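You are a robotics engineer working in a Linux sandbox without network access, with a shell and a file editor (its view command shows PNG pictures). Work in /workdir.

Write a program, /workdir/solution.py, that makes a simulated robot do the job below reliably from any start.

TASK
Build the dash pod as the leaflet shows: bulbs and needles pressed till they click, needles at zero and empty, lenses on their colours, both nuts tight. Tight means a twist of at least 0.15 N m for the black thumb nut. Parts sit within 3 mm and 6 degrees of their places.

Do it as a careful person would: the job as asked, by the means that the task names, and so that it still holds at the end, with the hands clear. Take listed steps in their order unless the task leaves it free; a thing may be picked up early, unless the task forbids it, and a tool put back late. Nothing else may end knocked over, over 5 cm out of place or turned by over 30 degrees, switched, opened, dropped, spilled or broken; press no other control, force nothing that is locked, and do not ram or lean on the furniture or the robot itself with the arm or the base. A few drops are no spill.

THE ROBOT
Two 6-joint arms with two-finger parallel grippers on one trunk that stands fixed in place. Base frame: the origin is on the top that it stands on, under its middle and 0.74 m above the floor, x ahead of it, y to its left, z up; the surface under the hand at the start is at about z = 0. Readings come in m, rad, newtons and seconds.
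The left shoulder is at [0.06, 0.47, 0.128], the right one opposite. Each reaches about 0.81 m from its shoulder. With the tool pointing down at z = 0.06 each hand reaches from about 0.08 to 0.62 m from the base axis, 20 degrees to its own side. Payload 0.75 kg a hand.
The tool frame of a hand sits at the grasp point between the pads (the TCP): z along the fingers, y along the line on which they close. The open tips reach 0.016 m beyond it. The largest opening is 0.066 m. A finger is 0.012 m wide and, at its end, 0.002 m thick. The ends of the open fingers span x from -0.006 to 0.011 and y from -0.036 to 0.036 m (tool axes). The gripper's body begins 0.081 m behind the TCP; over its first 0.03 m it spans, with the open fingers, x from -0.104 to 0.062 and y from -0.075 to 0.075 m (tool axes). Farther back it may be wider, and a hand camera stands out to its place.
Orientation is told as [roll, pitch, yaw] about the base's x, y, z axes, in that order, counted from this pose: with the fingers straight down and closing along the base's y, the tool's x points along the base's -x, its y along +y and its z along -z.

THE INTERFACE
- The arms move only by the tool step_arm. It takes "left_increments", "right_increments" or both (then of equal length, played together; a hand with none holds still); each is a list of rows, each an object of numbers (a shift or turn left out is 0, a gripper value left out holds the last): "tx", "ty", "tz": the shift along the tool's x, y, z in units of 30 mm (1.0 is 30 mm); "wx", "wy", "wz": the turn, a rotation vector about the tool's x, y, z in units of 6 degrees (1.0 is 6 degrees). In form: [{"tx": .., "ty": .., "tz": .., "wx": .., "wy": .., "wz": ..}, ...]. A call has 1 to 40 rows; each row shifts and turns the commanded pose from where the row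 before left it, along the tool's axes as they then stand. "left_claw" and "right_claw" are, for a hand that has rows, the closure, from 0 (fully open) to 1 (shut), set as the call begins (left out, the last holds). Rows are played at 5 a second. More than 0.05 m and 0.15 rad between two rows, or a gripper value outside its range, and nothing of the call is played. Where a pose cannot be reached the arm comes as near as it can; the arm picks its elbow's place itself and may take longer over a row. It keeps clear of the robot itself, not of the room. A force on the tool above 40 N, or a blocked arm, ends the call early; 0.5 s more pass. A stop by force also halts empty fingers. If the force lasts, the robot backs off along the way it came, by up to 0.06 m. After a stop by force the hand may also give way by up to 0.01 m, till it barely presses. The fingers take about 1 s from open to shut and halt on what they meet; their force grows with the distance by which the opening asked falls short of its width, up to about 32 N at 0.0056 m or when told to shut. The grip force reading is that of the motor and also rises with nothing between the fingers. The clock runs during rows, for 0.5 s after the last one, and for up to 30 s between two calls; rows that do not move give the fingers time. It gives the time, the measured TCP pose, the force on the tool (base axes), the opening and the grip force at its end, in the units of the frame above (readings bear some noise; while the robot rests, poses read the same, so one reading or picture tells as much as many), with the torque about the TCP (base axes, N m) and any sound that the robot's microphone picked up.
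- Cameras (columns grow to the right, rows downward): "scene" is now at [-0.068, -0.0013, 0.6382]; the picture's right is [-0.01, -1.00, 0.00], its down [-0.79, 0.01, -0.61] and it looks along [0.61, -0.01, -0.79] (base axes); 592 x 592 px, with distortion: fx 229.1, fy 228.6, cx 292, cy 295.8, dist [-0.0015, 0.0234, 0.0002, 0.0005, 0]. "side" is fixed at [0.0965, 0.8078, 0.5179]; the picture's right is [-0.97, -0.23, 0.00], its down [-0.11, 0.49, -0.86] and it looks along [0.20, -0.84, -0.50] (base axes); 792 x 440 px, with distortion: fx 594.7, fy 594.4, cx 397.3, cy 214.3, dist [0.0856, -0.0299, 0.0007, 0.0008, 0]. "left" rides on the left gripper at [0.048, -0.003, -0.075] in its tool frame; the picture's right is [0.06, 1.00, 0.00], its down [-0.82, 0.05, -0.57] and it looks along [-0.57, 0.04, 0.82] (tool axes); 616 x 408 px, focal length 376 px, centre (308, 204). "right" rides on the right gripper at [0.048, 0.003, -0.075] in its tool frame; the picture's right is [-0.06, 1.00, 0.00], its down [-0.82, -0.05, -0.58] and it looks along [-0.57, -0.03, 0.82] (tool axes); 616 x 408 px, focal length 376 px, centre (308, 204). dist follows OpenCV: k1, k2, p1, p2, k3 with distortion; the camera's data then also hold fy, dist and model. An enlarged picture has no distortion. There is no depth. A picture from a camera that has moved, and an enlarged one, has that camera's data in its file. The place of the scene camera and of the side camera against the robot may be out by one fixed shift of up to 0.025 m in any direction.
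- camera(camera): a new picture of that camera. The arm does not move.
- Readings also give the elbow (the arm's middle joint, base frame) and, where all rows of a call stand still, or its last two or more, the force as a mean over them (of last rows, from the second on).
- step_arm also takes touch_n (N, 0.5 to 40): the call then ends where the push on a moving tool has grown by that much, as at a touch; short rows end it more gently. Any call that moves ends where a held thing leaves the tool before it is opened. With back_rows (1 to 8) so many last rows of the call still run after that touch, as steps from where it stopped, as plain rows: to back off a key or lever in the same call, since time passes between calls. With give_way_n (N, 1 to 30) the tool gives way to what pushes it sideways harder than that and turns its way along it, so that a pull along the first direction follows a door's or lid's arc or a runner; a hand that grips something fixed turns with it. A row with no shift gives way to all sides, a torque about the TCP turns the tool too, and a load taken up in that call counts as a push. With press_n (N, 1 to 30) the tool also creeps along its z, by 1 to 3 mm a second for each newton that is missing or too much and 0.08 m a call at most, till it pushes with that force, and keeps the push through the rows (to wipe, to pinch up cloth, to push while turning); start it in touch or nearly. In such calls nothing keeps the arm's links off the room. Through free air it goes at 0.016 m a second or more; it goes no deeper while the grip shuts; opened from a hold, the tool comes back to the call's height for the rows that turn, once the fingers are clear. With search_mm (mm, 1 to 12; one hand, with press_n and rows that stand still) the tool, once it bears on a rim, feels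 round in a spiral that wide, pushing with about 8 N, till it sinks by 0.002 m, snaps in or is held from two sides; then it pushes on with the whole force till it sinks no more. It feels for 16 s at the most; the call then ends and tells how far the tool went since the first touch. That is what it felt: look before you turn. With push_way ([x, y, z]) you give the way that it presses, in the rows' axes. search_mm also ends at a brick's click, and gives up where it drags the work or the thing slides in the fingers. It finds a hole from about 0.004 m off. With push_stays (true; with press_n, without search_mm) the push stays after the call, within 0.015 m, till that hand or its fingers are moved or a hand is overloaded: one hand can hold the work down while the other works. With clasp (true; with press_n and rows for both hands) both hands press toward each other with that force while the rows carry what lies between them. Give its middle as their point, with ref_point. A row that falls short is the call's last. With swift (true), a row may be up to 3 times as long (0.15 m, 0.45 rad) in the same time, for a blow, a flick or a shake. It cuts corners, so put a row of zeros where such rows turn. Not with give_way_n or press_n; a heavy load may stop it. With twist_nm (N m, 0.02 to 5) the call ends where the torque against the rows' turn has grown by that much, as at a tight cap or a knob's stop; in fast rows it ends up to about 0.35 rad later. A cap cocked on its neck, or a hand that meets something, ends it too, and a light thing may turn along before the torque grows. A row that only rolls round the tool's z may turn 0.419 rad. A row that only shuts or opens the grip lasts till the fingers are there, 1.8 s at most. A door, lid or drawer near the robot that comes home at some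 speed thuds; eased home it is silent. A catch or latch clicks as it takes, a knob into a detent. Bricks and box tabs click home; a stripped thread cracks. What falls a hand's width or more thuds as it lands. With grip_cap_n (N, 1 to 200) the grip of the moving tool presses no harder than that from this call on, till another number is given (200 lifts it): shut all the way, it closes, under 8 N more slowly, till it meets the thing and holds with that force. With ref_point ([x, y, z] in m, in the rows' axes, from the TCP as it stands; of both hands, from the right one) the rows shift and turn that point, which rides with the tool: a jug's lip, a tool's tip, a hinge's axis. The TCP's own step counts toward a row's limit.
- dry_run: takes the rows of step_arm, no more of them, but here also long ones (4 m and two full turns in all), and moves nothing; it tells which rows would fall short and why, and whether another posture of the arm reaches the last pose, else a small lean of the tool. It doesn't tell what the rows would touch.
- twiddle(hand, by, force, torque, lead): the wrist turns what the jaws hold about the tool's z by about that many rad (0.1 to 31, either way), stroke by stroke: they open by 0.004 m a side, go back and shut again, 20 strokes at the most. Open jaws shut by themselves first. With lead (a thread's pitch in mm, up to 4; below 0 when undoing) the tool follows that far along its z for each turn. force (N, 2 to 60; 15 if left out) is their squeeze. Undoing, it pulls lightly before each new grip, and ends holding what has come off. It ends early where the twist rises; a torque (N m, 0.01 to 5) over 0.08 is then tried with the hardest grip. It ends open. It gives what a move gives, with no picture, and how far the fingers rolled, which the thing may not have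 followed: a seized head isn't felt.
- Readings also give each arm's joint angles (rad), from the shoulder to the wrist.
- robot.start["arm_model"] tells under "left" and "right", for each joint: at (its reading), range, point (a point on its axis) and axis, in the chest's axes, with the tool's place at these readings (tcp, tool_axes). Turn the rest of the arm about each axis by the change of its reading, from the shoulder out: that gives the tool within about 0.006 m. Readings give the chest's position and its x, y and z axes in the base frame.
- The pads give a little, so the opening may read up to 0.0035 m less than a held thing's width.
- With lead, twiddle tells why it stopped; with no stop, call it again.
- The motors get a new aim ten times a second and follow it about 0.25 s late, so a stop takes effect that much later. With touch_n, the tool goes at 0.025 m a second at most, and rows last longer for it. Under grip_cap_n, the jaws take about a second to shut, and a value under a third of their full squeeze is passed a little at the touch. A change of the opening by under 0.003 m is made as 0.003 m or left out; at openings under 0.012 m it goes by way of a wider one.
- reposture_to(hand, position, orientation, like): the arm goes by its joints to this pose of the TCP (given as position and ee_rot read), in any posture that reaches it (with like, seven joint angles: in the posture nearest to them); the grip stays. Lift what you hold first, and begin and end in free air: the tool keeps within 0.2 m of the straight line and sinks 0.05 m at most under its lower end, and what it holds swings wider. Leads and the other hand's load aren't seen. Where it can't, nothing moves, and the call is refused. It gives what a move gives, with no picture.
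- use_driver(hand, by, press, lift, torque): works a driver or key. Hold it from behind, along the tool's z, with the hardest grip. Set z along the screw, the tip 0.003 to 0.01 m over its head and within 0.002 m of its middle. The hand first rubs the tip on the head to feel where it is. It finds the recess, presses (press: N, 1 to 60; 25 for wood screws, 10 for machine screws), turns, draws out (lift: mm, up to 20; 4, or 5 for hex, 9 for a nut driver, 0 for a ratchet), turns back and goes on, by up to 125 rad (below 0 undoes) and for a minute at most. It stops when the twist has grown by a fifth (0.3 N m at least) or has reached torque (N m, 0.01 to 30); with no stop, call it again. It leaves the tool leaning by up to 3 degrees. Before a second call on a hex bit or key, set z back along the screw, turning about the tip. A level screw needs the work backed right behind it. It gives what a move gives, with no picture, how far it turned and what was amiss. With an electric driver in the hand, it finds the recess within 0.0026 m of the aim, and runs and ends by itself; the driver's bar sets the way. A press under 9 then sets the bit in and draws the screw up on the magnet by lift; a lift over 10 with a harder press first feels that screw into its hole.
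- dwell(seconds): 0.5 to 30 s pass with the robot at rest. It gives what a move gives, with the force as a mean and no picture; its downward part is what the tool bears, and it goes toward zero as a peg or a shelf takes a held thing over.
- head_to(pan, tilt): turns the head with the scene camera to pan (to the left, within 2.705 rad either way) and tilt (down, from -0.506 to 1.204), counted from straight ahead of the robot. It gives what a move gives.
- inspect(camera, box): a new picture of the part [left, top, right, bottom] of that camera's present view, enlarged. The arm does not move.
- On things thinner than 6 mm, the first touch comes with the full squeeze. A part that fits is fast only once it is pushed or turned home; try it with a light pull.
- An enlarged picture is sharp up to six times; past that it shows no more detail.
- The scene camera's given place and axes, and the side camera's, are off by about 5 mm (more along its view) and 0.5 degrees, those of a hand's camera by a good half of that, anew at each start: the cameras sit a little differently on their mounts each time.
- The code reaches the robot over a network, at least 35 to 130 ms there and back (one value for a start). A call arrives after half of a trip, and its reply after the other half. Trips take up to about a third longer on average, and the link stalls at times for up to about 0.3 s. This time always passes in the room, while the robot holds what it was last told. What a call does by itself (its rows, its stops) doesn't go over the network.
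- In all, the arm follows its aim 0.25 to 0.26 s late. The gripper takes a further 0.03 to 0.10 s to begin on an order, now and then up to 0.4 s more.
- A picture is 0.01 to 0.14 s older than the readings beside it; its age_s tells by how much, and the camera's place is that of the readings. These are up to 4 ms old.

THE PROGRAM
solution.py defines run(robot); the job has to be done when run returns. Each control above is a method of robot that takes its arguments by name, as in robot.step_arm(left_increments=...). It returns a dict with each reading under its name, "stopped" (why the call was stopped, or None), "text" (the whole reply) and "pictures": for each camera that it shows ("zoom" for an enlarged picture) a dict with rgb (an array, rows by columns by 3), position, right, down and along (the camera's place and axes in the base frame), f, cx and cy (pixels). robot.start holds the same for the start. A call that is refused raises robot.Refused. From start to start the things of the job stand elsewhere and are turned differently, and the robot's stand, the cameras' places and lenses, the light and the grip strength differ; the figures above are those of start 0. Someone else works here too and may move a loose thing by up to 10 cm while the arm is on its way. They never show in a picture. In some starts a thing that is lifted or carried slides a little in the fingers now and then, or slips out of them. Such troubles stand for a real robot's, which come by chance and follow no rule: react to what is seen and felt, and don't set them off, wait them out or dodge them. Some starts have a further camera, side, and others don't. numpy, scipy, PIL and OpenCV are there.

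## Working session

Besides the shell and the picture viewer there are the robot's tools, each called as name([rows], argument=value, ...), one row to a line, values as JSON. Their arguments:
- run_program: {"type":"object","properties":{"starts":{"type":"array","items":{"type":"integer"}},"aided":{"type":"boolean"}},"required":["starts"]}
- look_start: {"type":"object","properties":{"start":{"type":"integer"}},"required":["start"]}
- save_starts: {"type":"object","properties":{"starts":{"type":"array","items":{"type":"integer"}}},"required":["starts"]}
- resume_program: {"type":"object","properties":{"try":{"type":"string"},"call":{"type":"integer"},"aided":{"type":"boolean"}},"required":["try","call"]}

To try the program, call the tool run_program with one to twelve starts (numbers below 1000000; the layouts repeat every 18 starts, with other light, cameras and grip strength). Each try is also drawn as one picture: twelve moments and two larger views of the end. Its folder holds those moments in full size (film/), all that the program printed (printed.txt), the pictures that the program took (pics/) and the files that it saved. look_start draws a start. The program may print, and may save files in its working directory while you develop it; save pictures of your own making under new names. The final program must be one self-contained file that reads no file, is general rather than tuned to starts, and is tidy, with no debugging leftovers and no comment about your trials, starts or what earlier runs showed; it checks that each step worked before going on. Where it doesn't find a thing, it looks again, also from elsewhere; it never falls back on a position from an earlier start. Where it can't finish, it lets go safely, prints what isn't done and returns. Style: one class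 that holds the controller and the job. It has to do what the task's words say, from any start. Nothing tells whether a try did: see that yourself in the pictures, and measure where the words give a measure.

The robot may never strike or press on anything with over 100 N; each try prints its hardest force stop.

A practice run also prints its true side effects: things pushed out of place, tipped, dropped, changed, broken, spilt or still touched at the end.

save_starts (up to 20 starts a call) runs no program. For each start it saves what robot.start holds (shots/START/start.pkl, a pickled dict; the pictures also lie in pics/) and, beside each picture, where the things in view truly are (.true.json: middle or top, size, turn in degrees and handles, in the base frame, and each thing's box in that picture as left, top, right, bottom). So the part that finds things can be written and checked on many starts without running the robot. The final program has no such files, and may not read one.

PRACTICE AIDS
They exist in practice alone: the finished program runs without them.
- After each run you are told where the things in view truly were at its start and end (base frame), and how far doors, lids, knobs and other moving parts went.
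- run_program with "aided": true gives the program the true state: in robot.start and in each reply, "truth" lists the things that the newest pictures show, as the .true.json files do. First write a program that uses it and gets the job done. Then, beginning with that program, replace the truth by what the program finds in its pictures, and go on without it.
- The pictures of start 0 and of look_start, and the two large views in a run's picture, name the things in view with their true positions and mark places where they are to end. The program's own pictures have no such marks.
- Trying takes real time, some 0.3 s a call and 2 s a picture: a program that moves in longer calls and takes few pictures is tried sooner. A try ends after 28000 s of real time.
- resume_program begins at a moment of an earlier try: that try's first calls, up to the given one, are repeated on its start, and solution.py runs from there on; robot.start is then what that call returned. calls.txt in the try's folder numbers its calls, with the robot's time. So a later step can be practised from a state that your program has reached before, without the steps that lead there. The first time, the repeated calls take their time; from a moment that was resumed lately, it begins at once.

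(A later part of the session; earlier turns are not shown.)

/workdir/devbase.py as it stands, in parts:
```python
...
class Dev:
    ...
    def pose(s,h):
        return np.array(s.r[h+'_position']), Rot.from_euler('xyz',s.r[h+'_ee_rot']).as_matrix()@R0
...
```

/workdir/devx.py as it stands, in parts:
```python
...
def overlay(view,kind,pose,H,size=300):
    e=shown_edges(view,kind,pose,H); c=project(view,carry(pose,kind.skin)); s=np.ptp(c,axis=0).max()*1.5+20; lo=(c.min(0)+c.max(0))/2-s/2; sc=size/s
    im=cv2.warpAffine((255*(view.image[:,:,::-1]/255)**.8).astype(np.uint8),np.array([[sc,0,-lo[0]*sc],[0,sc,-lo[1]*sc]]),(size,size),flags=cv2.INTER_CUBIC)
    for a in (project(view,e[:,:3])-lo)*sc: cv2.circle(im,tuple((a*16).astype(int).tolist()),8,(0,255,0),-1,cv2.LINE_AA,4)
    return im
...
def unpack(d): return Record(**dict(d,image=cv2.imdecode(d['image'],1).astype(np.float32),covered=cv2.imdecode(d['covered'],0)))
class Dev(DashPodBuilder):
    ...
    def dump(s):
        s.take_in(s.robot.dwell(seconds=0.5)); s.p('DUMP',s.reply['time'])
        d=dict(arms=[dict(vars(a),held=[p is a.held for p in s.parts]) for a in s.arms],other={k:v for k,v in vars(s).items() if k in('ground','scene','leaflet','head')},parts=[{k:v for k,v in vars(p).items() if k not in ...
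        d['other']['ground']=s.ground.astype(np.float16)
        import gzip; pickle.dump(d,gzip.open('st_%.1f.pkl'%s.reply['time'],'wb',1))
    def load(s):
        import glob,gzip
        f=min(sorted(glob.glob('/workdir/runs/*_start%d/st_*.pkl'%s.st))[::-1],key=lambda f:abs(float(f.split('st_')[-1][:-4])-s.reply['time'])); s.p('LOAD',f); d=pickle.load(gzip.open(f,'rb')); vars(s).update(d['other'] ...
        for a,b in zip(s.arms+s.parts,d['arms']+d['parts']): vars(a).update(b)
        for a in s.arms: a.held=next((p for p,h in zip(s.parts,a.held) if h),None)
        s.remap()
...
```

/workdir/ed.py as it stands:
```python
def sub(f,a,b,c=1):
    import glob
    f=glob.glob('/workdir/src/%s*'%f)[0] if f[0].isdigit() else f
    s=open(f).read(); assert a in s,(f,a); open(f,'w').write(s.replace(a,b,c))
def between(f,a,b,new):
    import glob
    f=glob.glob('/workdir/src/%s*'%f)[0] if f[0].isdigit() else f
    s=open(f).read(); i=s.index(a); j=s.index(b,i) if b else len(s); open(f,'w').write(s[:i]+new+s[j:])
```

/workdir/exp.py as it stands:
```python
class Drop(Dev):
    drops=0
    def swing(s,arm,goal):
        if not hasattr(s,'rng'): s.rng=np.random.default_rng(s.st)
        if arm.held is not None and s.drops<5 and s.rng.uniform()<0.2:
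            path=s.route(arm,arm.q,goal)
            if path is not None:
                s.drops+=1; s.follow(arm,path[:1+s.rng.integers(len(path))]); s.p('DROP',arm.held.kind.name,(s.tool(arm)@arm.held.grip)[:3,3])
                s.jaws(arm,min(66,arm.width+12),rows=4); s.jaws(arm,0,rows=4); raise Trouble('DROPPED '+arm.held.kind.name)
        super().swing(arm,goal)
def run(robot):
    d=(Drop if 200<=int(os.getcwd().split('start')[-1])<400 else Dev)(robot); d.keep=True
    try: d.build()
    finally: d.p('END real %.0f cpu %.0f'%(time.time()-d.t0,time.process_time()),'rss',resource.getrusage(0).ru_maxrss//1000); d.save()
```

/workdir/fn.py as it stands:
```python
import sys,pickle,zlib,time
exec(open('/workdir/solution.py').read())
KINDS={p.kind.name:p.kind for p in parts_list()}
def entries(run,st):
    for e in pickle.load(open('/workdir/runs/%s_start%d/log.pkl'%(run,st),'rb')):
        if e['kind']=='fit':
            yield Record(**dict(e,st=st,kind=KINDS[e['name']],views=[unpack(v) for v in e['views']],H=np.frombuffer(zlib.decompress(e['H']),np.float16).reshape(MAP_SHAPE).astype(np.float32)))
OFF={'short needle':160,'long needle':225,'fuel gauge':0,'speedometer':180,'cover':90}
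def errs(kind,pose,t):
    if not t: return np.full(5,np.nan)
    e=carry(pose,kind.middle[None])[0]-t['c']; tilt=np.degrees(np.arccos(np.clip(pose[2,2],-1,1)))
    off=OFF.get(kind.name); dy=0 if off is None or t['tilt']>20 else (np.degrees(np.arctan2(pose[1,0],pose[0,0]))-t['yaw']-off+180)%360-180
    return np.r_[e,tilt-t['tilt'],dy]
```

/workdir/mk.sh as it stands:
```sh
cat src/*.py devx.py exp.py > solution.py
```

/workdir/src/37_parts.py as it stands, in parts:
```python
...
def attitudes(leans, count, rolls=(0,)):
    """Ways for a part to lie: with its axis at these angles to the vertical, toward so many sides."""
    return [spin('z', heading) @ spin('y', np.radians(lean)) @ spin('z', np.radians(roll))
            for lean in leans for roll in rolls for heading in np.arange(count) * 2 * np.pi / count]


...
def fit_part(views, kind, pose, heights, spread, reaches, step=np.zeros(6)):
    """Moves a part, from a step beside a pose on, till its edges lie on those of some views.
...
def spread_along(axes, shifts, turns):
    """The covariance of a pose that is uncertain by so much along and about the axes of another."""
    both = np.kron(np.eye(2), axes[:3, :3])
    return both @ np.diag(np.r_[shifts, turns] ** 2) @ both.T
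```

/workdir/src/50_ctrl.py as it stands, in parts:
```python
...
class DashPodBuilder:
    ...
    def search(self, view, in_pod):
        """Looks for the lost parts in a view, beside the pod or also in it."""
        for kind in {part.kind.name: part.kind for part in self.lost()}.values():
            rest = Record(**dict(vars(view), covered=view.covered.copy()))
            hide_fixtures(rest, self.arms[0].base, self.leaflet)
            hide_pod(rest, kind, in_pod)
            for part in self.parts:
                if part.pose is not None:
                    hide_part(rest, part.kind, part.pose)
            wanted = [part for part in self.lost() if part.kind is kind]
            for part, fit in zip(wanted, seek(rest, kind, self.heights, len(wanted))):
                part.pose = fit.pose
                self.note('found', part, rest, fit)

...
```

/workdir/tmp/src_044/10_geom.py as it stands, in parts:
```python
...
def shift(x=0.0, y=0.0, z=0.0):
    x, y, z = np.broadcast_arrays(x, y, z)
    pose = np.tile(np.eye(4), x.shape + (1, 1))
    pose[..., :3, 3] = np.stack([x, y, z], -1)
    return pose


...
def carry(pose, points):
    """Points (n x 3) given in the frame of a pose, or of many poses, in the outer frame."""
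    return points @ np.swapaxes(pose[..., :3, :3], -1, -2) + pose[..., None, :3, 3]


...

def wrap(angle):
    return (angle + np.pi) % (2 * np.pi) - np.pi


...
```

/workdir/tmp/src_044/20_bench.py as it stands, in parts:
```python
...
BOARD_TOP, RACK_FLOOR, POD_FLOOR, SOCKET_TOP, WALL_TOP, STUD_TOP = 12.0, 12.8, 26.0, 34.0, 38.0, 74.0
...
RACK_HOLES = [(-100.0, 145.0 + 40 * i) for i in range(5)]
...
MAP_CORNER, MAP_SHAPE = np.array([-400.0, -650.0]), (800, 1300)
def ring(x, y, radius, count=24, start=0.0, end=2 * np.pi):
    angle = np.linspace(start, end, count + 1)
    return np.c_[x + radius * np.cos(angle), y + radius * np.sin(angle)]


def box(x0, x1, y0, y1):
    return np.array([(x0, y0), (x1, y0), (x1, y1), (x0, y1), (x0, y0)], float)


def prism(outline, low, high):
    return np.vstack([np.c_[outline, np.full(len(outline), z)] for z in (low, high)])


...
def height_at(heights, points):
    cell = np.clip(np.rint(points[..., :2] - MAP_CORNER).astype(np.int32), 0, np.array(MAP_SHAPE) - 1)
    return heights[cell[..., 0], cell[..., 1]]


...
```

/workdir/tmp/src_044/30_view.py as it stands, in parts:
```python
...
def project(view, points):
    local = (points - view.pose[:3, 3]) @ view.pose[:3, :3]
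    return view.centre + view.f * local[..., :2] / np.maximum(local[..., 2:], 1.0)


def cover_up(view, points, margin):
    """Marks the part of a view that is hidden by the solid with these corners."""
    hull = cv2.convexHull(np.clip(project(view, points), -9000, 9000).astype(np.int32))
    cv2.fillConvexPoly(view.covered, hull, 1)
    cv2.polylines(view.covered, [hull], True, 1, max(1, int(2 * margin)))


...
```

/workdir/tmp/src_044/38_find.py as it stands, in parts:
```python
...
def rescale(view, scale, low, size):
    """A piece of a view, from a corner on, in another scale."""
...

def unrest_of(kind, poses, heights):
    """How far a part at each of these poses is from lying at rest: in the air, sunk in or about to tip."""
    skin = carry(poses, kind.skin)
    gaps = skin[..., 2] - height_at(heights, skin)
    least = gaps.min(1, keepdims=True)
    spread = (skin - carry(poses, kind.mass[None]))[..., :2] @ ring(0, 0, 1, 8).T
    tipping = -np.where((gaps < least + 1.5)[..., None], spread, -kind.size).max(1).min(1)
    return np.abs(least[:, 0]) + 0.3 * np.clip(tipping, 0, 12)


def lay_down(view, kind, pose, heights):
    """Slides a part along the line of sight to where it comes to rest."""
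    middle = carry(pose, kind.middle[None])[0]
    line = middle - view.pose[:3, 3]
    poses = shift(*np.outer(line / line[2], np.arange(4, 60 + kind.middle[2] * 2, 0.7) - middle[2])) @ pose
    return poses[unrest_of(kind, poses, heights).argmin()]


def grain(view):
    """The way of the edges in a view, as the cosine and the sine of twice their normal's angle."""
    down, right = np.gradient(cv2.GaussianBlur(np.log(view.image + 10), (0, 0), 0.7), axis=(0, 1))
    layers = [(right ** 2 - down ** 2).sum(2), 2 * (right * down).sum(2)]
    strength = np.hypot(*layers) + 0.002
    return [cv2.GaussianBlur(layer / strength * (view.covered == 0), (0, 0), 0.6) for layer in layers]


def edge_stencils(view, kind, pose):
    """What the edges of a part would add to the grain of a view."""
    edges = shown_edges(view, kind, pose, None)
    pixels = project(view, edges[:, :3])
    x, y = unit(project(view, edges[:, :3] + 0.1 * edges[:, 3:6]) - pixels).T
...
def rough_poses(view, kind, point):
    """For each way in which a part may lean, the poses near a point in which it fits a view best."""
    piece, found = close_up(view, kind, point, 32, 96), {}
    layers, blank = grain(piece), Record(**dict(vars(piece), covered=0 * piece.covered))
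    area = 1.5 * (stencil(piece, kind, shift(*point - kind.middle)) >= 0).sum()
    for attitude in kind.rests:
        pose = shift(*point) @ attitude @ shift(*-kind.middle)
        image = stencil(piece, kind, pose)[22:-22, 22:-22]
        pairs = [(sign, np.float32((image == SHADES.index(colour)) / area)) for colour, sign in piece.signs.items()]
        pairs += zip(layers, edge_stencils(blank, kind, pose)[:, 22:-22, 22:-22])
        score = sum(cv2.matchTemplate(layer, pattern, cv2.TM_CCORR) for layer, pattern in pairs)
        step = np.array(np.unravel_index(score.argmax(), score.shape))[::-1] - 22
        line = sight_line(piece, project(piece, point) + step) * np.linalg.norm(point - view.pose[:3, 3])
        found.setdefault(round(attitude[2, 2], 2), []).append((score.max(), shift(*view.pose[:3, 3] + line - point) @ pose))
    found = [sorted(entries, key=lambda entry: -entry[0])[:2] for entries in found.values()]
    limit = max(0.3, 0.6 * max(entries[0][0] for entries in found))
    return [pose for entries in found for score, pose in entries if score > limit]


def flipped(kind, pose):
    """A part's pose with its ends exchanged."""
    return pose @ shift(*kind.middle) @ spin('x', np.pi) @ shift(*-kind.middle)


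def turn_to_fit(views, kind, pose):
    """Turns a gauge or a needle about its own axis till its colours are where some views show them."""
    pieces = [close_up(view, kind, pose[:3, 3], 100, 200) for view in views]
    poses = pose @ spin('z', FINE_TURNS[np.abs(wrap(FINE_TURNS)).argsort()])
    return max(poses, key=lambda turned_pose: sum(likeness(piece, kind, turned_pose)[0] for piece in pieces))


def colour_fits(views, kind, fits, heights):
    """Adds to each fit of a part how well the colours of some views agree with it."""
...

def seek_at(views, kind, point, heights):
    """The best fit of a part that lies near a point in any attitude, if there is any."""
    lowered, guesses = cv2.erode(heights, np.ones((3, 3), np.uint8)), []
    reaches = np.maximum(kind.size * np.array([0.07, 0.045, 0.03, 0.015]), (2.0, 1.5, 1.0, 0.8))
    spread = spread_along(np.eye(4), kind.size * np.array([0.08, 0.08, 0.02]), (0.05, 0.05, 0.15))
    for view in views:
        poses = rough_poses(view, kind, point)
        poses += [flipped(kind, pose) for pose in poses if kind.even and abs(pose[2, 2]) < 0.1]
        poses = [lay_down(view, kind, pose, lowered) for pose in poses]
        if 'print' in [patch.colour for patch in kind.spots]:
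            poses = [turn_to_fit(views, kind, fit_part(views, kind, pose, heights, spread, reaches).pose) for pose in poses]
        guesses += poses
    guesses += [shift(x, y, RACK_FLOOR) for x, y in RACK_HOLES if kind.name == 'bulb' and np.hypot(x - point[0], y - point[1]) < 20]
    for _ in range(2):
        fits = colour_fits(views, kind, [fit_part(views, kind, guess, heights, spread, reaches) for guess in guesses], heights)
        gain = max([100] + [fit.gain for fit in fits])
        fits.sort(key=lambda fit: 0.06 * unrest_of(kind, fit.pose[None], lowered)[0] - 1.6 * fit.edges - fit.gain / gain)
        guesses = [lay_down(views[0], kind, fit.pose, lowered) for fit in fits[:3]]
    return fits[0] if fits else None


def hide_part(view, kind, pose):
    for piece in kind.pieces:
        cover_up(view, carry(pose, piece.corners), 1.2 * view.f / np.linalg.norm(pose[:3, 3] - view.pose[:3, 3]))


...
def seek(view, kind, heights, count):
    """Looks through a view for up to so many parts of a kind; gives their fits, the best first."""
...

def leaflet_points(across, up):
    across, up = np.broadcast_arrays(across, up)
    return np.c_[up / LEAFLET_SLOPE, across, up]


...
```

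View /workdir/tmp/m.png

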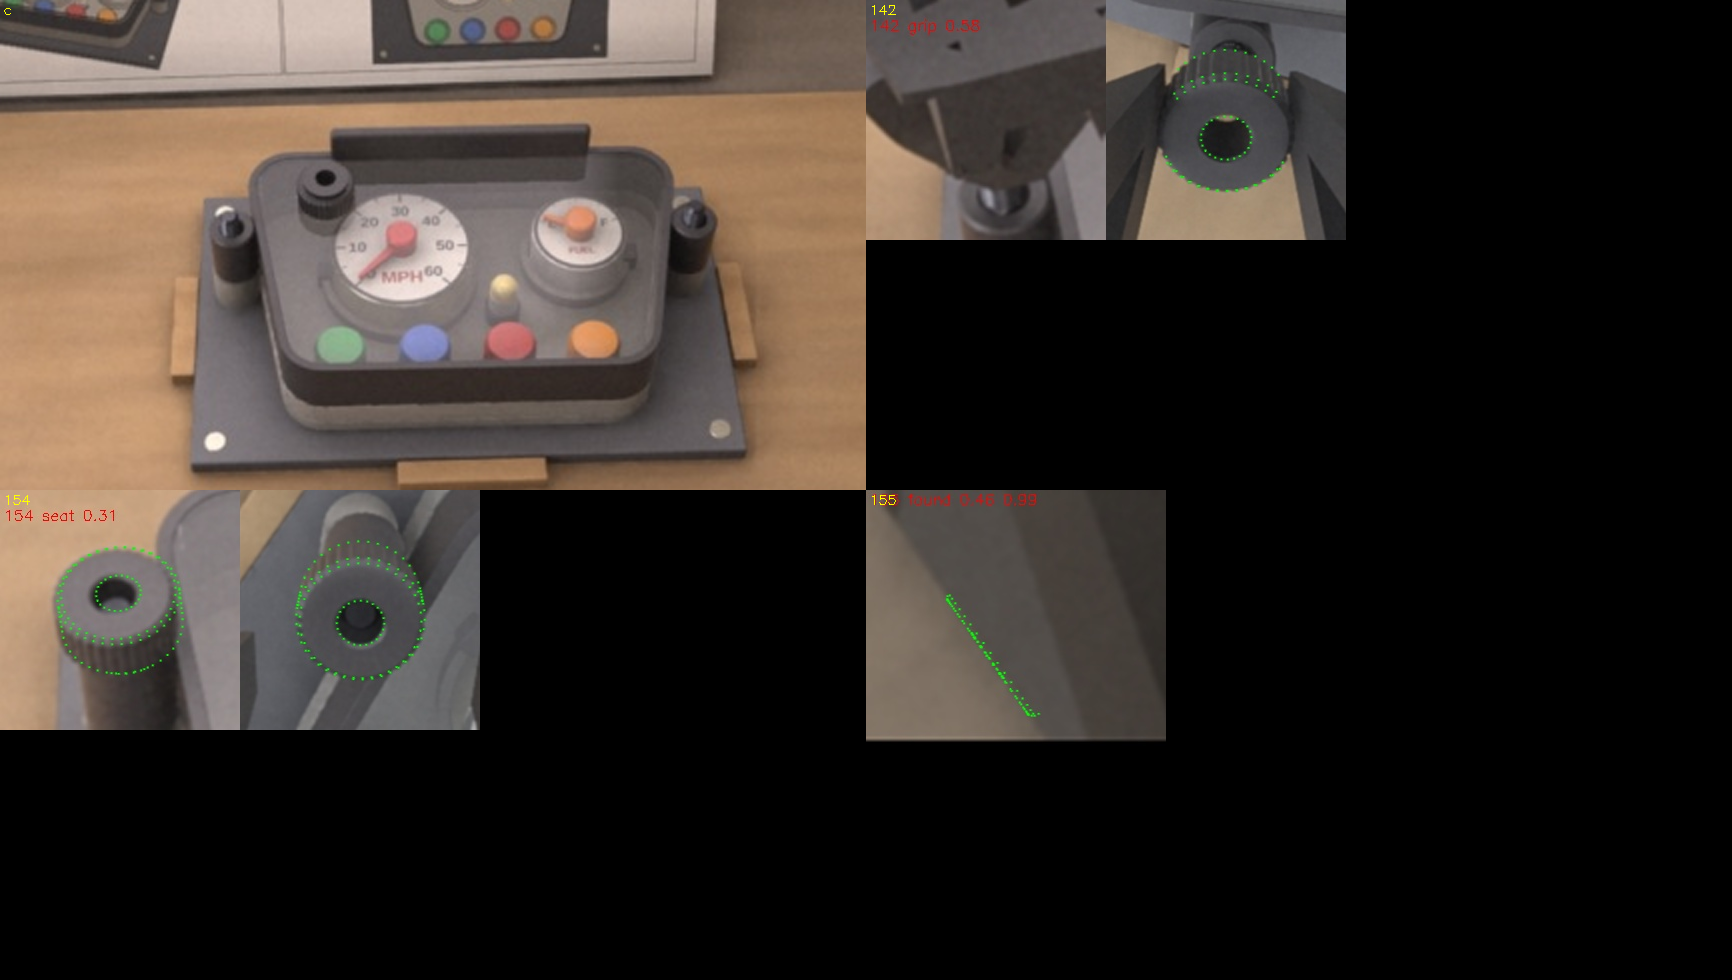

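```bash
cd /workdir; cat > t3.py <<'E'
import glob,re,collections,sys
for f in sorted(sum([glob.glob('runs/%s_*/log.txt'%r) for r in sys.argv[1:]],[])):
    L=[re.sub(' +',' ',l).replace('[ ','[').replace(' ]',']').strip() for l in open(f) if 'look' not in l]
    for i,l in enumerate(L):
        if (' sunk' in l and float(l.split()[2])>-10) or ('TROUBLE' in l and 'stopped' in l and any('nut' in x for x in L[i-8:i])):
            j=max(k for k in range(i) if ' grip #' in L[k])
            out=[]
            for x in L[j+1:i+1]:
                v=re.findall(r'\[(.*?)\]',x)
                if 'settle' in x: out.append('S(%s|%.0f)'%(' '.join('%.1f'%float(a) for a in v[0].split()),float(v[2].split()[2])))
                if 'pushed' in x: out.append('P(%s w%s|%.0f)'%(' '.join('%.1f'%float(a) for a in v[0].split()[:3]),x.split(' w ')[1].split()[0],float(v[1].split()[2])))
                if 'sunk' in x: out.append('sunk %.1f|%.0f'%(float(x.split()[2]),float(v[0].split()[2])))
                if 'TROUBLE' in x: out.append(x[40:100])
            print(f[5:8],f.split('start')[1].split('/')[0],*out)
E
python t3.py 041 042 044 045 | cut -c1-230
```

```text
042 100 S(0.1 -0.0 -0.7|3) P(-0.2 0.5 -0.1 w22.2|10) sunk 1.4|-8
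042 100 S(0.2 -0.1 -1.3|3) P(-0.0 0.2 -0.4 w22.4|2) sunk 1.3|-11
042 103 S(0.3 -0.3 0.3|10) P(-0.2 0.3 -0.1 w22.9|0) sunk 1.5|-16
042 103 S(0.2 0.2 -1.9|4) P(-0.3 -0.2 -0.2 w22.2|4) sunk 1.1|-6
042 104 S(-0.1 0.4 -0.2|4) P(0.1 -0.4 0.1 w22.4|11) sunk 1.2|-14
042 104 S(0.1 -0.1 0.1|3) P(-0.1 0.1 -0.1 w22.4|7) sunk 1.3|-16
042 105 S(0.2 -0.7 -0.1|3) S(0.3 -1.1 -0.4|6) S(0.0 -0.7 -0.4|14) P(-0.1 0.7 0.3 w22.4|9) sunk 0.9|-6
042 105 S(-0.2 0.1 -0.1|4) P(0.1 -0.2 0.1 w22.6|5) sunk 1.0|-14
042 88 S(-0.2 0.1 0.3|9) P(0.3 -0.3 -0.4 w22.4|9) sunk 1.0|-7
042 88 S(0.4 -0.0 -0.0|2) P(-0.4 0.0 0.0 w22.8|7) sunk 1.3|-9
042 90 S(-0.4 0.9 -0.2|7) S(-0.5 1.1 -0.2|11) S(-0.4 -0.2 0.0|12) P(0.6 0.2 -0.1 w22.7|4) sunk 0.9|-8
042 90 S(-0.3 0.5 0.0|7) P(0.3 -0.5 -0.1 w22.9|4) sunk 1.0|-9
042 91 S(-2.1 2.6 -9.8|3) S(-0.3 0.3 -3.4|3) S(-1.0 0.5 -4.8|1) S(0.6 -1.3 -1.6|8) S(-1.4 1.9 -6.4|2) S(-0.6 0.7 -4.5|3) S(-0.0 0.6 -2.6|6) P(-0.0 -0.6 2.6 w22.4|-4) sunk 0.7|-19
042 91 S(-0.0 0.8 0.3|5) S(-0.9 0.3 -0.0|3) stopped in row 7 (right hand): the force on the tool passed 
044 102 S(0.5 -0.1 0.1|5) P(-0.6 0.0 -0.2 w22.6|5) sunk 1.0|-8
044 102 S(0.4 -0.5 -0.1|4) S(-0.2 -0.7 -0.9|4) S(0.7 -0.1 -0.5|11) P(-0.7 0.1 0.5 w22.9|10) sunk 1.5|-12
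044 202 S(0.1 0.4 0.1|3) P(-0.1 -0.5 -0.2 w22.2|12) sunk 1.4|-8
044 202 S(-0.4 -0.0 0.0|3) P(0.4 0.1 -0.1 w22.7|9) sunk 0.8|-14
044 203   t of reach
044 203 S(-0.1 0.2 -0.0|5) P(0.1 -0.2 -0.1 w22.8|9) sunk 0.8|-8
044 203 S(-0.9 -0.8 0.2|4) S(-1.7 -1.5 0.2|6) S(0.2 0.1 -1.1|11) P(0.7 0.7 0.9 w22.3|3) sunk 0.9|-14
044 91 S(-0.3 1.3 -0.9|2) S(-0.0 0.1 -0.3|5) P(0.0 -0.1 0.2 w22.1|7) sunk 0.6|-19
044 91 stopped in row 6 (right hand): the force on the tool passed 
044 91 S(0.5 0.1 0.0|10) P(-0.5 -0.2 -0.1 w22.1|12) sunk 1.3|-16
045 108 S(0.4 -0.5 0.2|3) S(0.3 0.8 0.4|2) S(0.2 0.4 0.5|8) P(-0.4 -0.2 -0.2 w22.1|2) sunk 1.2|-10
045 108 S(1.4 0.2 0.0|5) S(0.9 0.1 -0.8|7) S(0.7 -0.2 -0.8|12) P(-0.7 0.2 0.8 w22.7|4) sunk 1.0|-8
045 109 S(-0.2 -0.3 -1.0|4) P(0.3 0.2 -0.1 w22.8|6) sunk 1.0|-16
045 109 S(0.6 -0.2 -0.2|5) S(0.4 0.2 -0.2|8) P(-0.4 -0.2 0.1 w22.6|10) sunk 1.2|-11
045 110 S(-0.7 0.6 0.0|9) S(0.6 -0.3 -1.7|3) S(-0.7 0.0 -1.5|10) P(0.8 -0.3 1.1 w21.8|8) topped in row 4 (left hand): the held thing left the tool; t
045 110 S(-0.7 -0.2 0.1|7) S(-0.6 0.0 0.1|2) P(0.7 -0.1 -0.1 w22.2|12) sunk -2.5|-18
045 110 S(1.8 -1.2 -0.6|10) S(1.8 -1.1 -0.6|12) S(1.6 -1.1 -0.6|12) S(0.4 -0.3 -0.7|12) P(-0.4 0.2 0.8 w22.2|3) sunk 0.9|-18
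045 111 S(-0.5 1.1 -0.3|5) S(0.2 -0.0 -0.3|3) P(-0.2 0.1 0.2 w22.3|3) sunk 1.1|-8
045 111 S(0.1 0.3 -0.0|0) P(-0.2 -0.2 -0.1 w22.3|8) sunk 1.3|-6
045 112 S(0.3 0.3 -0.1|7) P(-0.4 -0.2 0.1 w22.5|6) sunk 0.7|-5
045 112 S(0.2 -0.2 -0.0|3) P(-0.1 0.3 0.0 w22.2|9) sunk 1.3|-7
045 113 S(0.1 -0.2 0.1|6) P(-0.1 0.2 -0.1 w22.8|12) sunk 1.0|-7
045 113 S(-0.2 -0.4 0.1|4) P(0.1 0.4 -0.3 w22.4|6) sunk 0.7|-8
045 114 S(0.2 0.3 0.1|4) P(-0.1 -0.3 -0.2 w22.8|11) sunk 1.0|-13
045 114 S(0.2 0.6 0.1|4) P(-0.1 -0.6 -0.2 w22.8|7) sunk 0.9|-15
045 115 S(-0.0 0.0 -0.1|7) P(0.1 -0.1 0.1 w22.7|11) sunk 1.1|-10
045 115 S(-0.3 -0.6 -1.6|5) S(-0.2 -0.5 -1.5|9) P(0.2 0.5 1.5 w22.2|6) sunk 1.0|-13
045 116 S(0.2 -0.7 -1.3|7) S(-0.6 0.8 -1.3|9) S(-0.1 0.1 -1.2|9) P(0.1 -0.1 1.2 w22.8|9) sunk 2.1|-15
045 116 S(-0.3 -0.6 -0.2|2) S(0.4 -0.1 -0.2|0) P(-0.5 0.0 0.1 w22.4|1) sunk 1.3|-8
```

```bash
cd /workdir && cat > t4.py <<'E'
from fn import *
import glob
out=[]
for r,s in (('045',110),('045',117),('044',200),('044',201),('044',203),('044',204),('044',206)):
    ref=None; last=None
    for e in pickle.load(open('/workdir/runs/%s_start%d/log.pkl'%(r,s),'rb')):
        if e['kind']!='fit': continue
        t=e['truth']
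        if e['tag']=='seat' and len(e['views'])==2 and t and np.linalg.norm(errs(KINDS[e['name']],e['old'],t)[:3])<2.9 and t['tilt']<5: ref=e
        inpod=t and abs(t['c'][0]-10)<75 and abs(t['c'][1])<120
        if inpod and (e['tag']=='seat' and len(e['views'])==1 and ref or e['tag']=='refit'):
            key=(e['tag'],e['name'],tuple(np.round(t['c']/2)))
            if sum(o['key']==key for o in out)<(1 if e['tag']=='seat' else 2):
                out.append(dict(e,key=key,ref=ref and ref['views'][0],st=s)); print(len(out)-1,s,e['n'],e['tag'],e['name'],t)
pickle.dump(out,open('tmp/inpod.pkl','wb'))
E
python t4.py
```

```text
0 110 143 seat nut {'c': array([42., 57., 72.]), 'tilt': 180, 'yaw': 27.0}
1 117 59 seat bulb {'c': array([-27., -18.,  39.]), 'tilt': 84, 'yaw': 102.0}
2 117 74 refit bulb {'c': array([-27., -18.,  39.]), 'tilt': 84, 'yaw': 102.0}
3 117 90 refit bulb {'c': array([-27., -18.,  39.]), 'tilt': 84, 'yaw': 102.0}
4 200 39 seat bulb {'c': array([  6., -17.,  39.]), 'tilt': 0, 'yaw': 157.0}
5 200 54 refit bulb {'c': array([18., 65., 32.]), 'tilt': 90, 'yaw': -83.0}
6 200 55 refit bulb {'c': array([18., 65., 32.]), 'tilt': 90, 'yaw': -83.0}
7 200 82 seat bulb {'c': array([-27.,  17.,  39.]), 'tilt': 0, 'yaw': 163.0}
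8 200 140 seat green lens {'c': array([-27.,  51.,  41.]), 'tilt': 0, 'yaw': 29.0}
9 200 151 seat fuel gauge {'c': array([ 24., -19.,  50.]), 'tilt': 138, 'yaw': -74.0}
10 200 159 refit fuel gauge {'c': array([ 24., -19.,  50.]), 'tilt': 138, 'yaw': -74.0}
11 200 168 refit fuel gauge {'c': array([ 24., -19.,  50.]), 'tilt': 138, 'yaw': -74.0}
12 201 114 seat blue lens {'c': array([-24.,  74.,  53.]), 'tilt': 0, 'yaw': 55.0}
13 201 124 refit blue lens {'c': array([-24.,  74.,  53.]), 'tilt': 0, 'yaw': 55.0}
14 201 135 refit blue lens {'c': array([-24.,  74.,  53.]), 'tilt': 0, 'yaw': 55.0}
15 201 160 seat blue lens {'c': array([-27.,  17.,  41.]), 'tilt': 0, 'yaw': 58.0}
16 201 197 seat fuel gauge {'c': array([  2., -47.,  49.]), 'tilt': 64, 'yaw': 63.0}
17 201 205 refit fuel gauge {'c': array([  2., -47.,  49.]), 'tilt': 64, 'yaw': 63.0}
18 201 221 refit fuel gauge {'c': array([  2., -47.,  49.]), 'tilt': 64, 'yaw': 63.0}
19 203 100 refit bulb {'c': array([-27.,  17.,  39.]), 'tilt': 0, 'yaw': 0.0}
20 203 113 refit bulb {'c': array([-27.,  17.,  39.]), 'tilt': 0, 'yaw': 0.0}
21 203 177 refit bulb {'c': array([37., 36., 32.]), 'tilt': 90, 'yaw': 33.0}
22 203 229 refit bulb {'c': array([37., 36., 32.]), 'tilt': 90, 'yaw': 33.0}
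23 203 258 seat orange lens {'c': array([-11.,  59.,  37.]), 'tilt': 87, 'yaw': -175.0}
24 203 270 refit orange lens {'c': array([-11.,  59.,  37.]), 'tilt': 87, 'yaw': -175.0}
25 203 271 refit orange lens {'c': array([-11.,  59.,  37.]), 'tilt': 87, 'yaw': -175.0}
26 203 296 seat green lens {'c': array([-12.,  44.,  38.]), 'tilt': 94, 'yaw': 151.0}
27 203 305 refit green lens {'c': array([-12.,  44.,  38.]), 'tilt': 94, 'yaw': 151.0}
28 203 306 seat green lens {'c': array([-14.,  39.,  38.]), 'tilt': 95, 'yaw': 148.0}
29 203 315 refit green lens {'c': array([-14.,  39.,  38.]), 'tilt': 95, 'yaw': 148.0}
30 203 316 refit green lens {'c': array([-14.,  39.,  38.]), 'tilt': 95, 'yaw': 148.0}
31 204 166 seat long needle {'c': array([11., 12., 54.]), 'tilt': 88, 'yaw': 7.0}
32 206 101 seat fuel gauge {'c': array([10., 25., 45.]), 'tilt': 90, 'yaw': 166.0}
33 206 109 refit fuel gauge {'c': array([10., 25., 45.]), 'tilt': 90, 'yaw': 166.0}
34 206 118 refit fuel gauge {'c': array([10., 25., 45.]), 'tilt': 90, 'yaw': 166.0}
```

```bash
cd /workdir && cat > t5.py <<'E'
from fn import *
def news(view, before):
    """A view in which all that an earlier one does not show otherwise is painted over in the colour of the board."""
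    corners = np.c_[box(-50, 70, -100, 100)[:4], np.full(4, WALL_TOP)]
    warp = cv2.getPerspectiveTransform(*(np.float32(project(each, corners)) for each in (before, view)))
    old = cv2.warpPerspective(before.image, warp, view.covered.shape[::-1], view.image.copy(), borderMode=cv2.BORDER_TRANSPARENT)
    new, old = (np.log(cv2.GaussianBlur(image, (0, 0), 0.8) + 20) for image in (view.image, old))
    change = np.maximum(new - cv2.dilate(old, None), cv2.erode(old, None) - new).max(2)
    share = np.clip(4 * cv2.GaussianBlur(np.float32(change > 0.06), (0, 0), 3.0) - 0.4, 0, 1)[..., None]
    return Record(**dict(vars(view), image=share * view.image + (1 - share) * np.float32(view.white * (0.95, 0.72, 0.48))))
D=pickle.load(open('tmp/inpod.pkl','rb'))
def crop(v):
    p=project(v,np.array([[90,130,40],[-75,-130,12.]])).astype(int); return cv2.resize(v.image[p[0,1]:p[1,1],p[0,0]:p[1,0],::-1].astype(np.uint8),(400,240))
if __name__=='__main__':
    ims=[]
    for i in (0,1,9,12,16,23,26,31,32):
        e=D[i]; v=unpack(e['views'][0]); b=unpack(e['ref']); ims.append(np.vstack([crop(v),crop(news(v,b))]))
    ims.append(ims[0]*0)
    cv2.imwrite('tmp/a.png',np.vstack([np.hstack(ims[:5]),np.hstack(ims[5:])]))
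E
python t5.py
```

```text
(no output)
```

View /workdir/tmp/a.png

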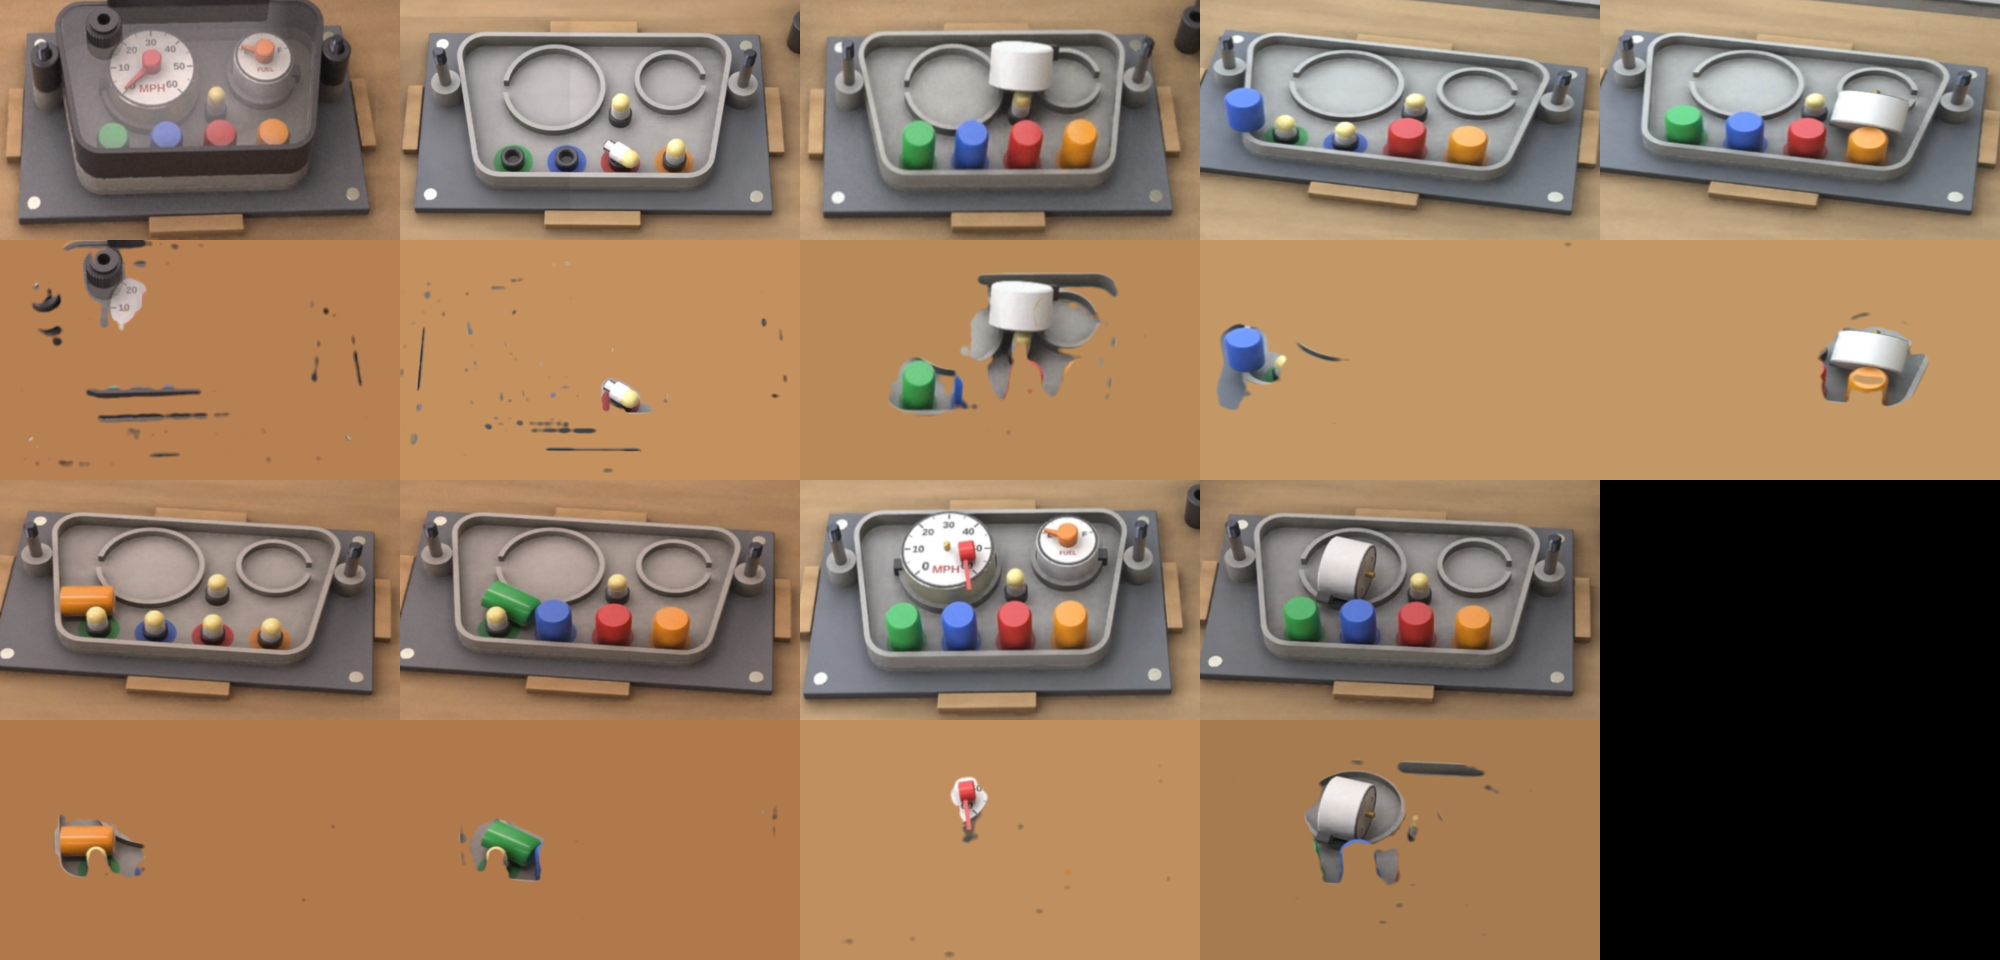

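```bash
cd /workdir && cp -r src tmp/src_045 && cat > t.py <<'E'
from ed import *
between('38',"def unrest_of(","def grain(",'''def unrest_of(kind, poses, heights):
    """How far a part at each of these poses is from lying at rest: in the air, sunk in or about to tip."""
    skin = carry(poses, kind.skin)
    over, gaps, under = (skin[..., 2] - height_at(each, skin) for each in (cv2.erode(heights, None), heights, cv2.dilate(heights, None)))
    spread = (skin - carry(poses, kind.mass[None]))[..., :2] @ ring(0, 0, 1, 8).T
    tipping = -np.where((under < gaps.min(1, keepdims=True) + 1.5)[..., None], spread, -kind.size).max(1).min(1)
    return 0.8 * (under.min(1).clip(0) - over.min(1).clip(None, 0)) + 0.2 * np.abs(gaps.min(1)) + 0.3 * np.clip(tipping, 0, 12)


def along_sight(view, kind, pose, step):
    """A part's pose slid along the line of sight to all the heights at which it might lie."""
    middle = carry(pose, kind.middle[None])[0]
    line = middle - view.pose[:3, 3]
    return shift(*np.outer(line / line[2], np.arange(4, 72 + kind.middle[2], step) - middle[2])) @ pose


def lay_down(view, kind, pose, heights):
    """Slides a part along the line of sight to where it comes to rest."""
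    poses = along_sight(view, kind, pose, 0.7)
    return poses[unrest_of(kind, poses, heights).argmin()]


def triangulate(views, kind, pose, heights):
    """Slides a part along the first view's line of sight to where the last view shows it."""
    spread = spread_along(np.eye(4), (0.7, 0.7, 0.7), (0.02, 0.02, 0.02))
    fits = [fit_part(views, kind, guess, heights, spread, (1.6, 0.8)) for guess in along_sight(views[0], kind, pose, 2.0)]
    return max(colour_fits(views, kind, fits, heights), key=lambda fit: fit.edges + 0.2 * fit.colour).pose


''')
between('38',"def seek_at(","def hide_part(",'''def seek_at(views, kind, point, heights):
    """The best fit of a part that lies near a point in any attitude, if there is any."""
    guesses = []
    reaches = np.maximum(kind.size * np.array([0.07, 0.045, 0.03, 0.015]), (2.0, 1.5, 1.0, 0.8))
    spread = spread_along(np.eye(4), kind.size * np.array([0.08, 0.08, 0.02]), (kind.sway / 2, kind.sway / 2, 0.15))
    for view in views:
        poses = rough_poses(view, kind, point)
        poses += [flipped(kind, pose) for pose in poses if kind.even and abs(pose[2, 2]) < 0.1]
        poses = [lay_down(view, kind, pose, heights) for pose in poses]
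        if 'print' in [patch.colour for patch in kind.spots]:
            poses = [turn_to_fit(views, kind, fit_part(views, kind, pose, heights, spread, reaches).pose) for pose in poses]
        guesses += poses
    guesses += [shift(x, y, RACK_FLOOR) for x, y in RACK_HOLES if kind.name == 'bulb' and np.hypot(x - point[0], y - point[1]) < 20]
    for _ in range(2):
        fits = colour_fits(views, kind, [fit_part(views, kind, guess, heights, spread, reaches) for guess in guesses], heights)
        gain = max([100] + [fit.gain for fit in fits])
        fits.sort(key=lambda fit: 0.06 * unrest_of(kind, fit.pose[None], heights)[0] - 1.6 * fit.edges - fit.gain / gain)
        guesses = [lay_down(views[0], kind, fit.pose, heights) for fit in fits[:3]]
    return fits[0] if fits else None


''')
sub('38',"(kind.sway / 2, kind.sway / 2, 0.15))\n    for view","(0.05, 0.05, 0.15))\n    for view")
sub('38',"def leaflet_points(",'''def news(view, before):
    """A view in which all that has not changed since an earlier one is painted over in a colour that no part has."""
    corners = np.c_[box(-50, 70, -100, 100)[:4], np.full(4, WALL_TOP)]
    warp = cv2.getPerspectiveTransform(*(np.float32(project(each, corners)) for each in (before, view)))
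    old = cv2.warpPerspective(before.image, warp, view.covered.shape[::-1], view.image.copy(), borderMode=cv2.BORDER_TRANSPARENT)
    new, old = (np.log(cv2.GaussianBlur(image, (0, 0), 0.8) + 20) for image in (view.image, old))
    change = np.maximum(new - cv2.dilate(old, None), cv2.erode(old, None) - new).max(2)
    share = np.clip(4 * cv2.GaussianBlur(np.float32(change > 0.07), (0, 0), 3.0) - 0.5, 0, 1)[..., None]
    return altered(view, image=share * view.image + (1 - share) * np.float32(view.white * (0.9, 0.78, 0.6)))


def tumbled(kind):
    """A kind of part as it may lie on uneven ground."""
    rolls = range(0, 360, 60) if kind.turns else (0,)
    return kind if kind.name == 'cover' else altered(kind, rests=kind.rests + attitudes(range(20, 180, 20), 16, rolls))


def leaflet_points(''')
sub('10',"def wrap(",'''def altered(record, **changes):
    return Record(**dict(vars(record), **changes))


def wrap(''')
sub('38',"Record(**dict(vars(piece), covered=0 * piece.covered))","altered(piece, covered=0 * piece.covered)")
sub('38',"Record(**dict(vars(view), covered=view.covered.copy()))","altered(view, covered=view.covered.copy())")
sub('50',"Record(**dict(vars(view), covered=view.covered.copy()))","altered(view, covered=view.covered.copy())")
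E
python t.py && sh mk.sh && cat > t5.py <<'E'
from fn import *
D=pickle.load(open('tmp/inpod.pkl','rb'))
HH=lambda e:np.frombuffer(zlib.decompress(e['H']),np.float16).reshape(MAP_SHAPE).astype(np.float32)
if __name__=='__main__':
  ims=[]; F={}
  for i in (0,1,9,12,16,23,26,31,32):
    e=D[i]; v=unpack(e['views'][0]); b=unpack(e['ref']); k=KINDS[e['name']]; t=time.time()
    p=project(v,np.array([[135,135,40],[-135,-135,12.]])); v=rescale(v,1.,p.min(0),np.ptp(p,axis=0)); n=news(v,b)
    m=altered(n,covered=n.covered*0); cover_up(m,prism(box(-70,90,-125,125),12,80),1); n.image[m.covered==0]=v.white*(0.9,0.78,0.6)
    f=seek(n,tumbled(k),HH(e),1)
    if f:
        f=f[0]; F[i]=f.pose; print(i,k.name,'%.2f %.2f seen %.1f'%(f.share,f.colour,f.seen/k.size),errs(k,f.pose,e['truth']),'%.1fs'%(time.time()-t)); ims.append(overlay(n,k,f.pose,HH(e),220))
    else: print(i,k.name,'none')
  cv2.imwrite('tmp/a.png',np.hstack(ims)); pickle.dump(F,open('tmp/F.pkl','wb'))
E
python t5.py
```

```text
0 nut 0.65 0.24 seen 11.4 [-1.06 -0.55  0.6  -0.81  0.  ] 3.2s
1 bulb 0.82 0.87 seen 4.4 [-0.66  0.65  0.03 -1.41  0.  ] 1.1s
9 fuel gauge 0.68 0.90 seen 5.1 [ 0.22 -0.55 -0.5   1.34  0.  ] 4.9s
12 blue lens 0.87 0.95 seen 4.3 [ 0.76  0.14 -0.7   0.32  0.  ] 0.8s
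16 fuel gauge 0.66 0.84 seen 7.6 [-2.7   0.27 -2.23 60.47  0.  ] 5.0s
23 orange lens 0.74 0.56 seen 4.7 [-1.34 -0.4   2.71  4.94  0.  ] 0.7s
26 green lens 0.81 0.82 seen 3.1 [ 0.02  0.15 -1.09 -1.21  0.  ] 0.8s
31 long needle 0.69 0.67 seen 4.1 [-2.69 -0.67  1.8  -4.83  0.  ] 2.9s
32 fuel gauge 0.55 0.48 seen 2.1 [  3.25 -10.87   7.99  51.1    0.  ] 20.8s
```

View /workdir/tmp/a.png

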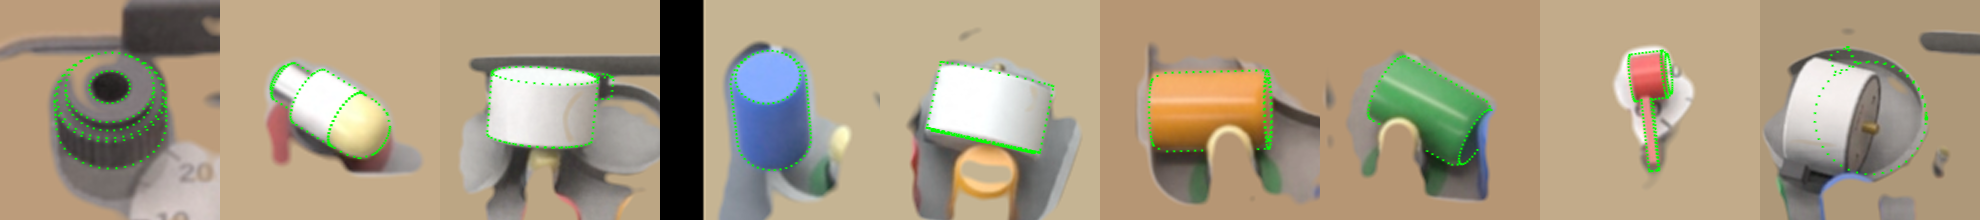

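```bash
cd /workdir && cat > t6.py <<'E'
from t5 import *
for i in (16,32):
    e=D[i]; v=unpack(e['views'][0]); b=unpack(e['ref']); k=tumbled(KINDS[e['name']]); H=HH(e)
    p=project(v,np.array([[135,135,40],[-135,-135,12.]])); v=rescale(v,1.,p.min(0),np.ptp(p,axis=0)); n=news(v,b)
    c=e['truth']['c']; line=c-v.pose[:3,3]; pt=v.pose[:3,3]+line*(20-v.pose[2,3])/line[2]
    poses=rough_poses(n,k,pt); poses+=[flipped(k,p) for p in poses]
    reaches = np.maximum(k.size * np.array([0.07, 0.045, 0.03, 0.015]), (2.0, 1.5, 1.0, 0.8))
    spread = spread_along(np.eye(4), k.size * np.array([0.08, 0.08, 0.02]), (0.05, 0.05, 0.15))
    poses=[lay_down(n,k,p,H) for p in poses]; poses=[turn_to_fit([n],k,fit_part([n],k,p,H,spread,reaches).pose) for p in poses]
    fits=colour_fits([n],k,[fit_part([n],k,p,H,spread,reaches) for p in poses],H); g=max(f.gain for f in fits)
    for f in fits: f.u=unrest_of(k,f.pose[None],H)[0]; f.s=1.6*f.edges+f.gain/g-.06*f.u
    print(i,len(fits))
    for f in sorted(fits,key=lambda f:-f.s)[:7]: print('  %.2f share %.2f seen %.1f col %.2f gain %.2f u %.1f'%(f.s,f.share,f.seen/k.size,f.colour,f.gain/g,f.u),errs(k,f.pose,e['truth']))
E
python t6.py
```

```text
16 34
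  1.14 share 0.80 seen 5.2 col 0.85 gain 0.86 u 0.0 [-2.91 -3.31 -2.32 60.32  0.  ]
  1.14 share 0.78 seen 5.3 col 0.87 gain 0.89 u 0.5 [-1.2  -3.23 -4.56 60.34  0.  ]
  0.86 share 0.67 seen 5.0 col 0.81 gain 0.80 u 2.2 [-1.66 -3.69  5.13 -6.24  0.  ]
  0.80 share 0.71 seen 5.5 col 0.85 gain 0.83 u 4.4 [ 2.26 -3.51  0.38 -7.2   0.  ]
  0.78 share 0.26 seen 11.2 col 0.39 gain 1.00 u 0.2 [-22.59  -3.4   23.02 -59.63   0.  ]
  0.76 share 0.30 seen 6.8 col 0.79 gain 0.91 u 0.9 [-2.61 -2.08 -0.35 56.63  0.  ]
  0.72 share 0.30 seen 11.2 col 0.38 gain 0.98 u 1.8 [-26.08  -3.3   30.21 -24.7    0.  ]
32 42
  0.63 share 0.37 seen 4.9 col 0.56 gain 0.66 u 0.2 [ 3.41 -4.8  -1.93 50.36  0.  ]
  0.60 share 0.29 seen 10.9 col 0.45 gain 0.84 u 1.3 [  4.87  -5.73   5.   -48.42   0.  ]
  0.58 share 0.28 seen 11.5 col 0.49 gain 1.00 u 4.0 [  3.86  -2.32   8.65 -51.52   0.  ]
  0.56 share 0.41 seen 6.0 col 0.77 gain 0.60 u 0.9 [0.62 4.36 0.45 9.66 0.  ]
  0.56 share 0.36 seen 10.5 col 0.51 gain 0.87 u 4.3 [-19.05  -2.4   31.9  -47.35   0.  ]
  0.55 share 0.27 seen 5.0 col 0.61 gain 0.72 u 1.4 [ 3.79 -2.33 -2.2  47.07  0.  ]
  0.51 share 0.24 seen 5.1 col 0.53 gain 0.62 u 0.1 [ 7.31 -3.89 -0.34 32.75  0.  ]
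```

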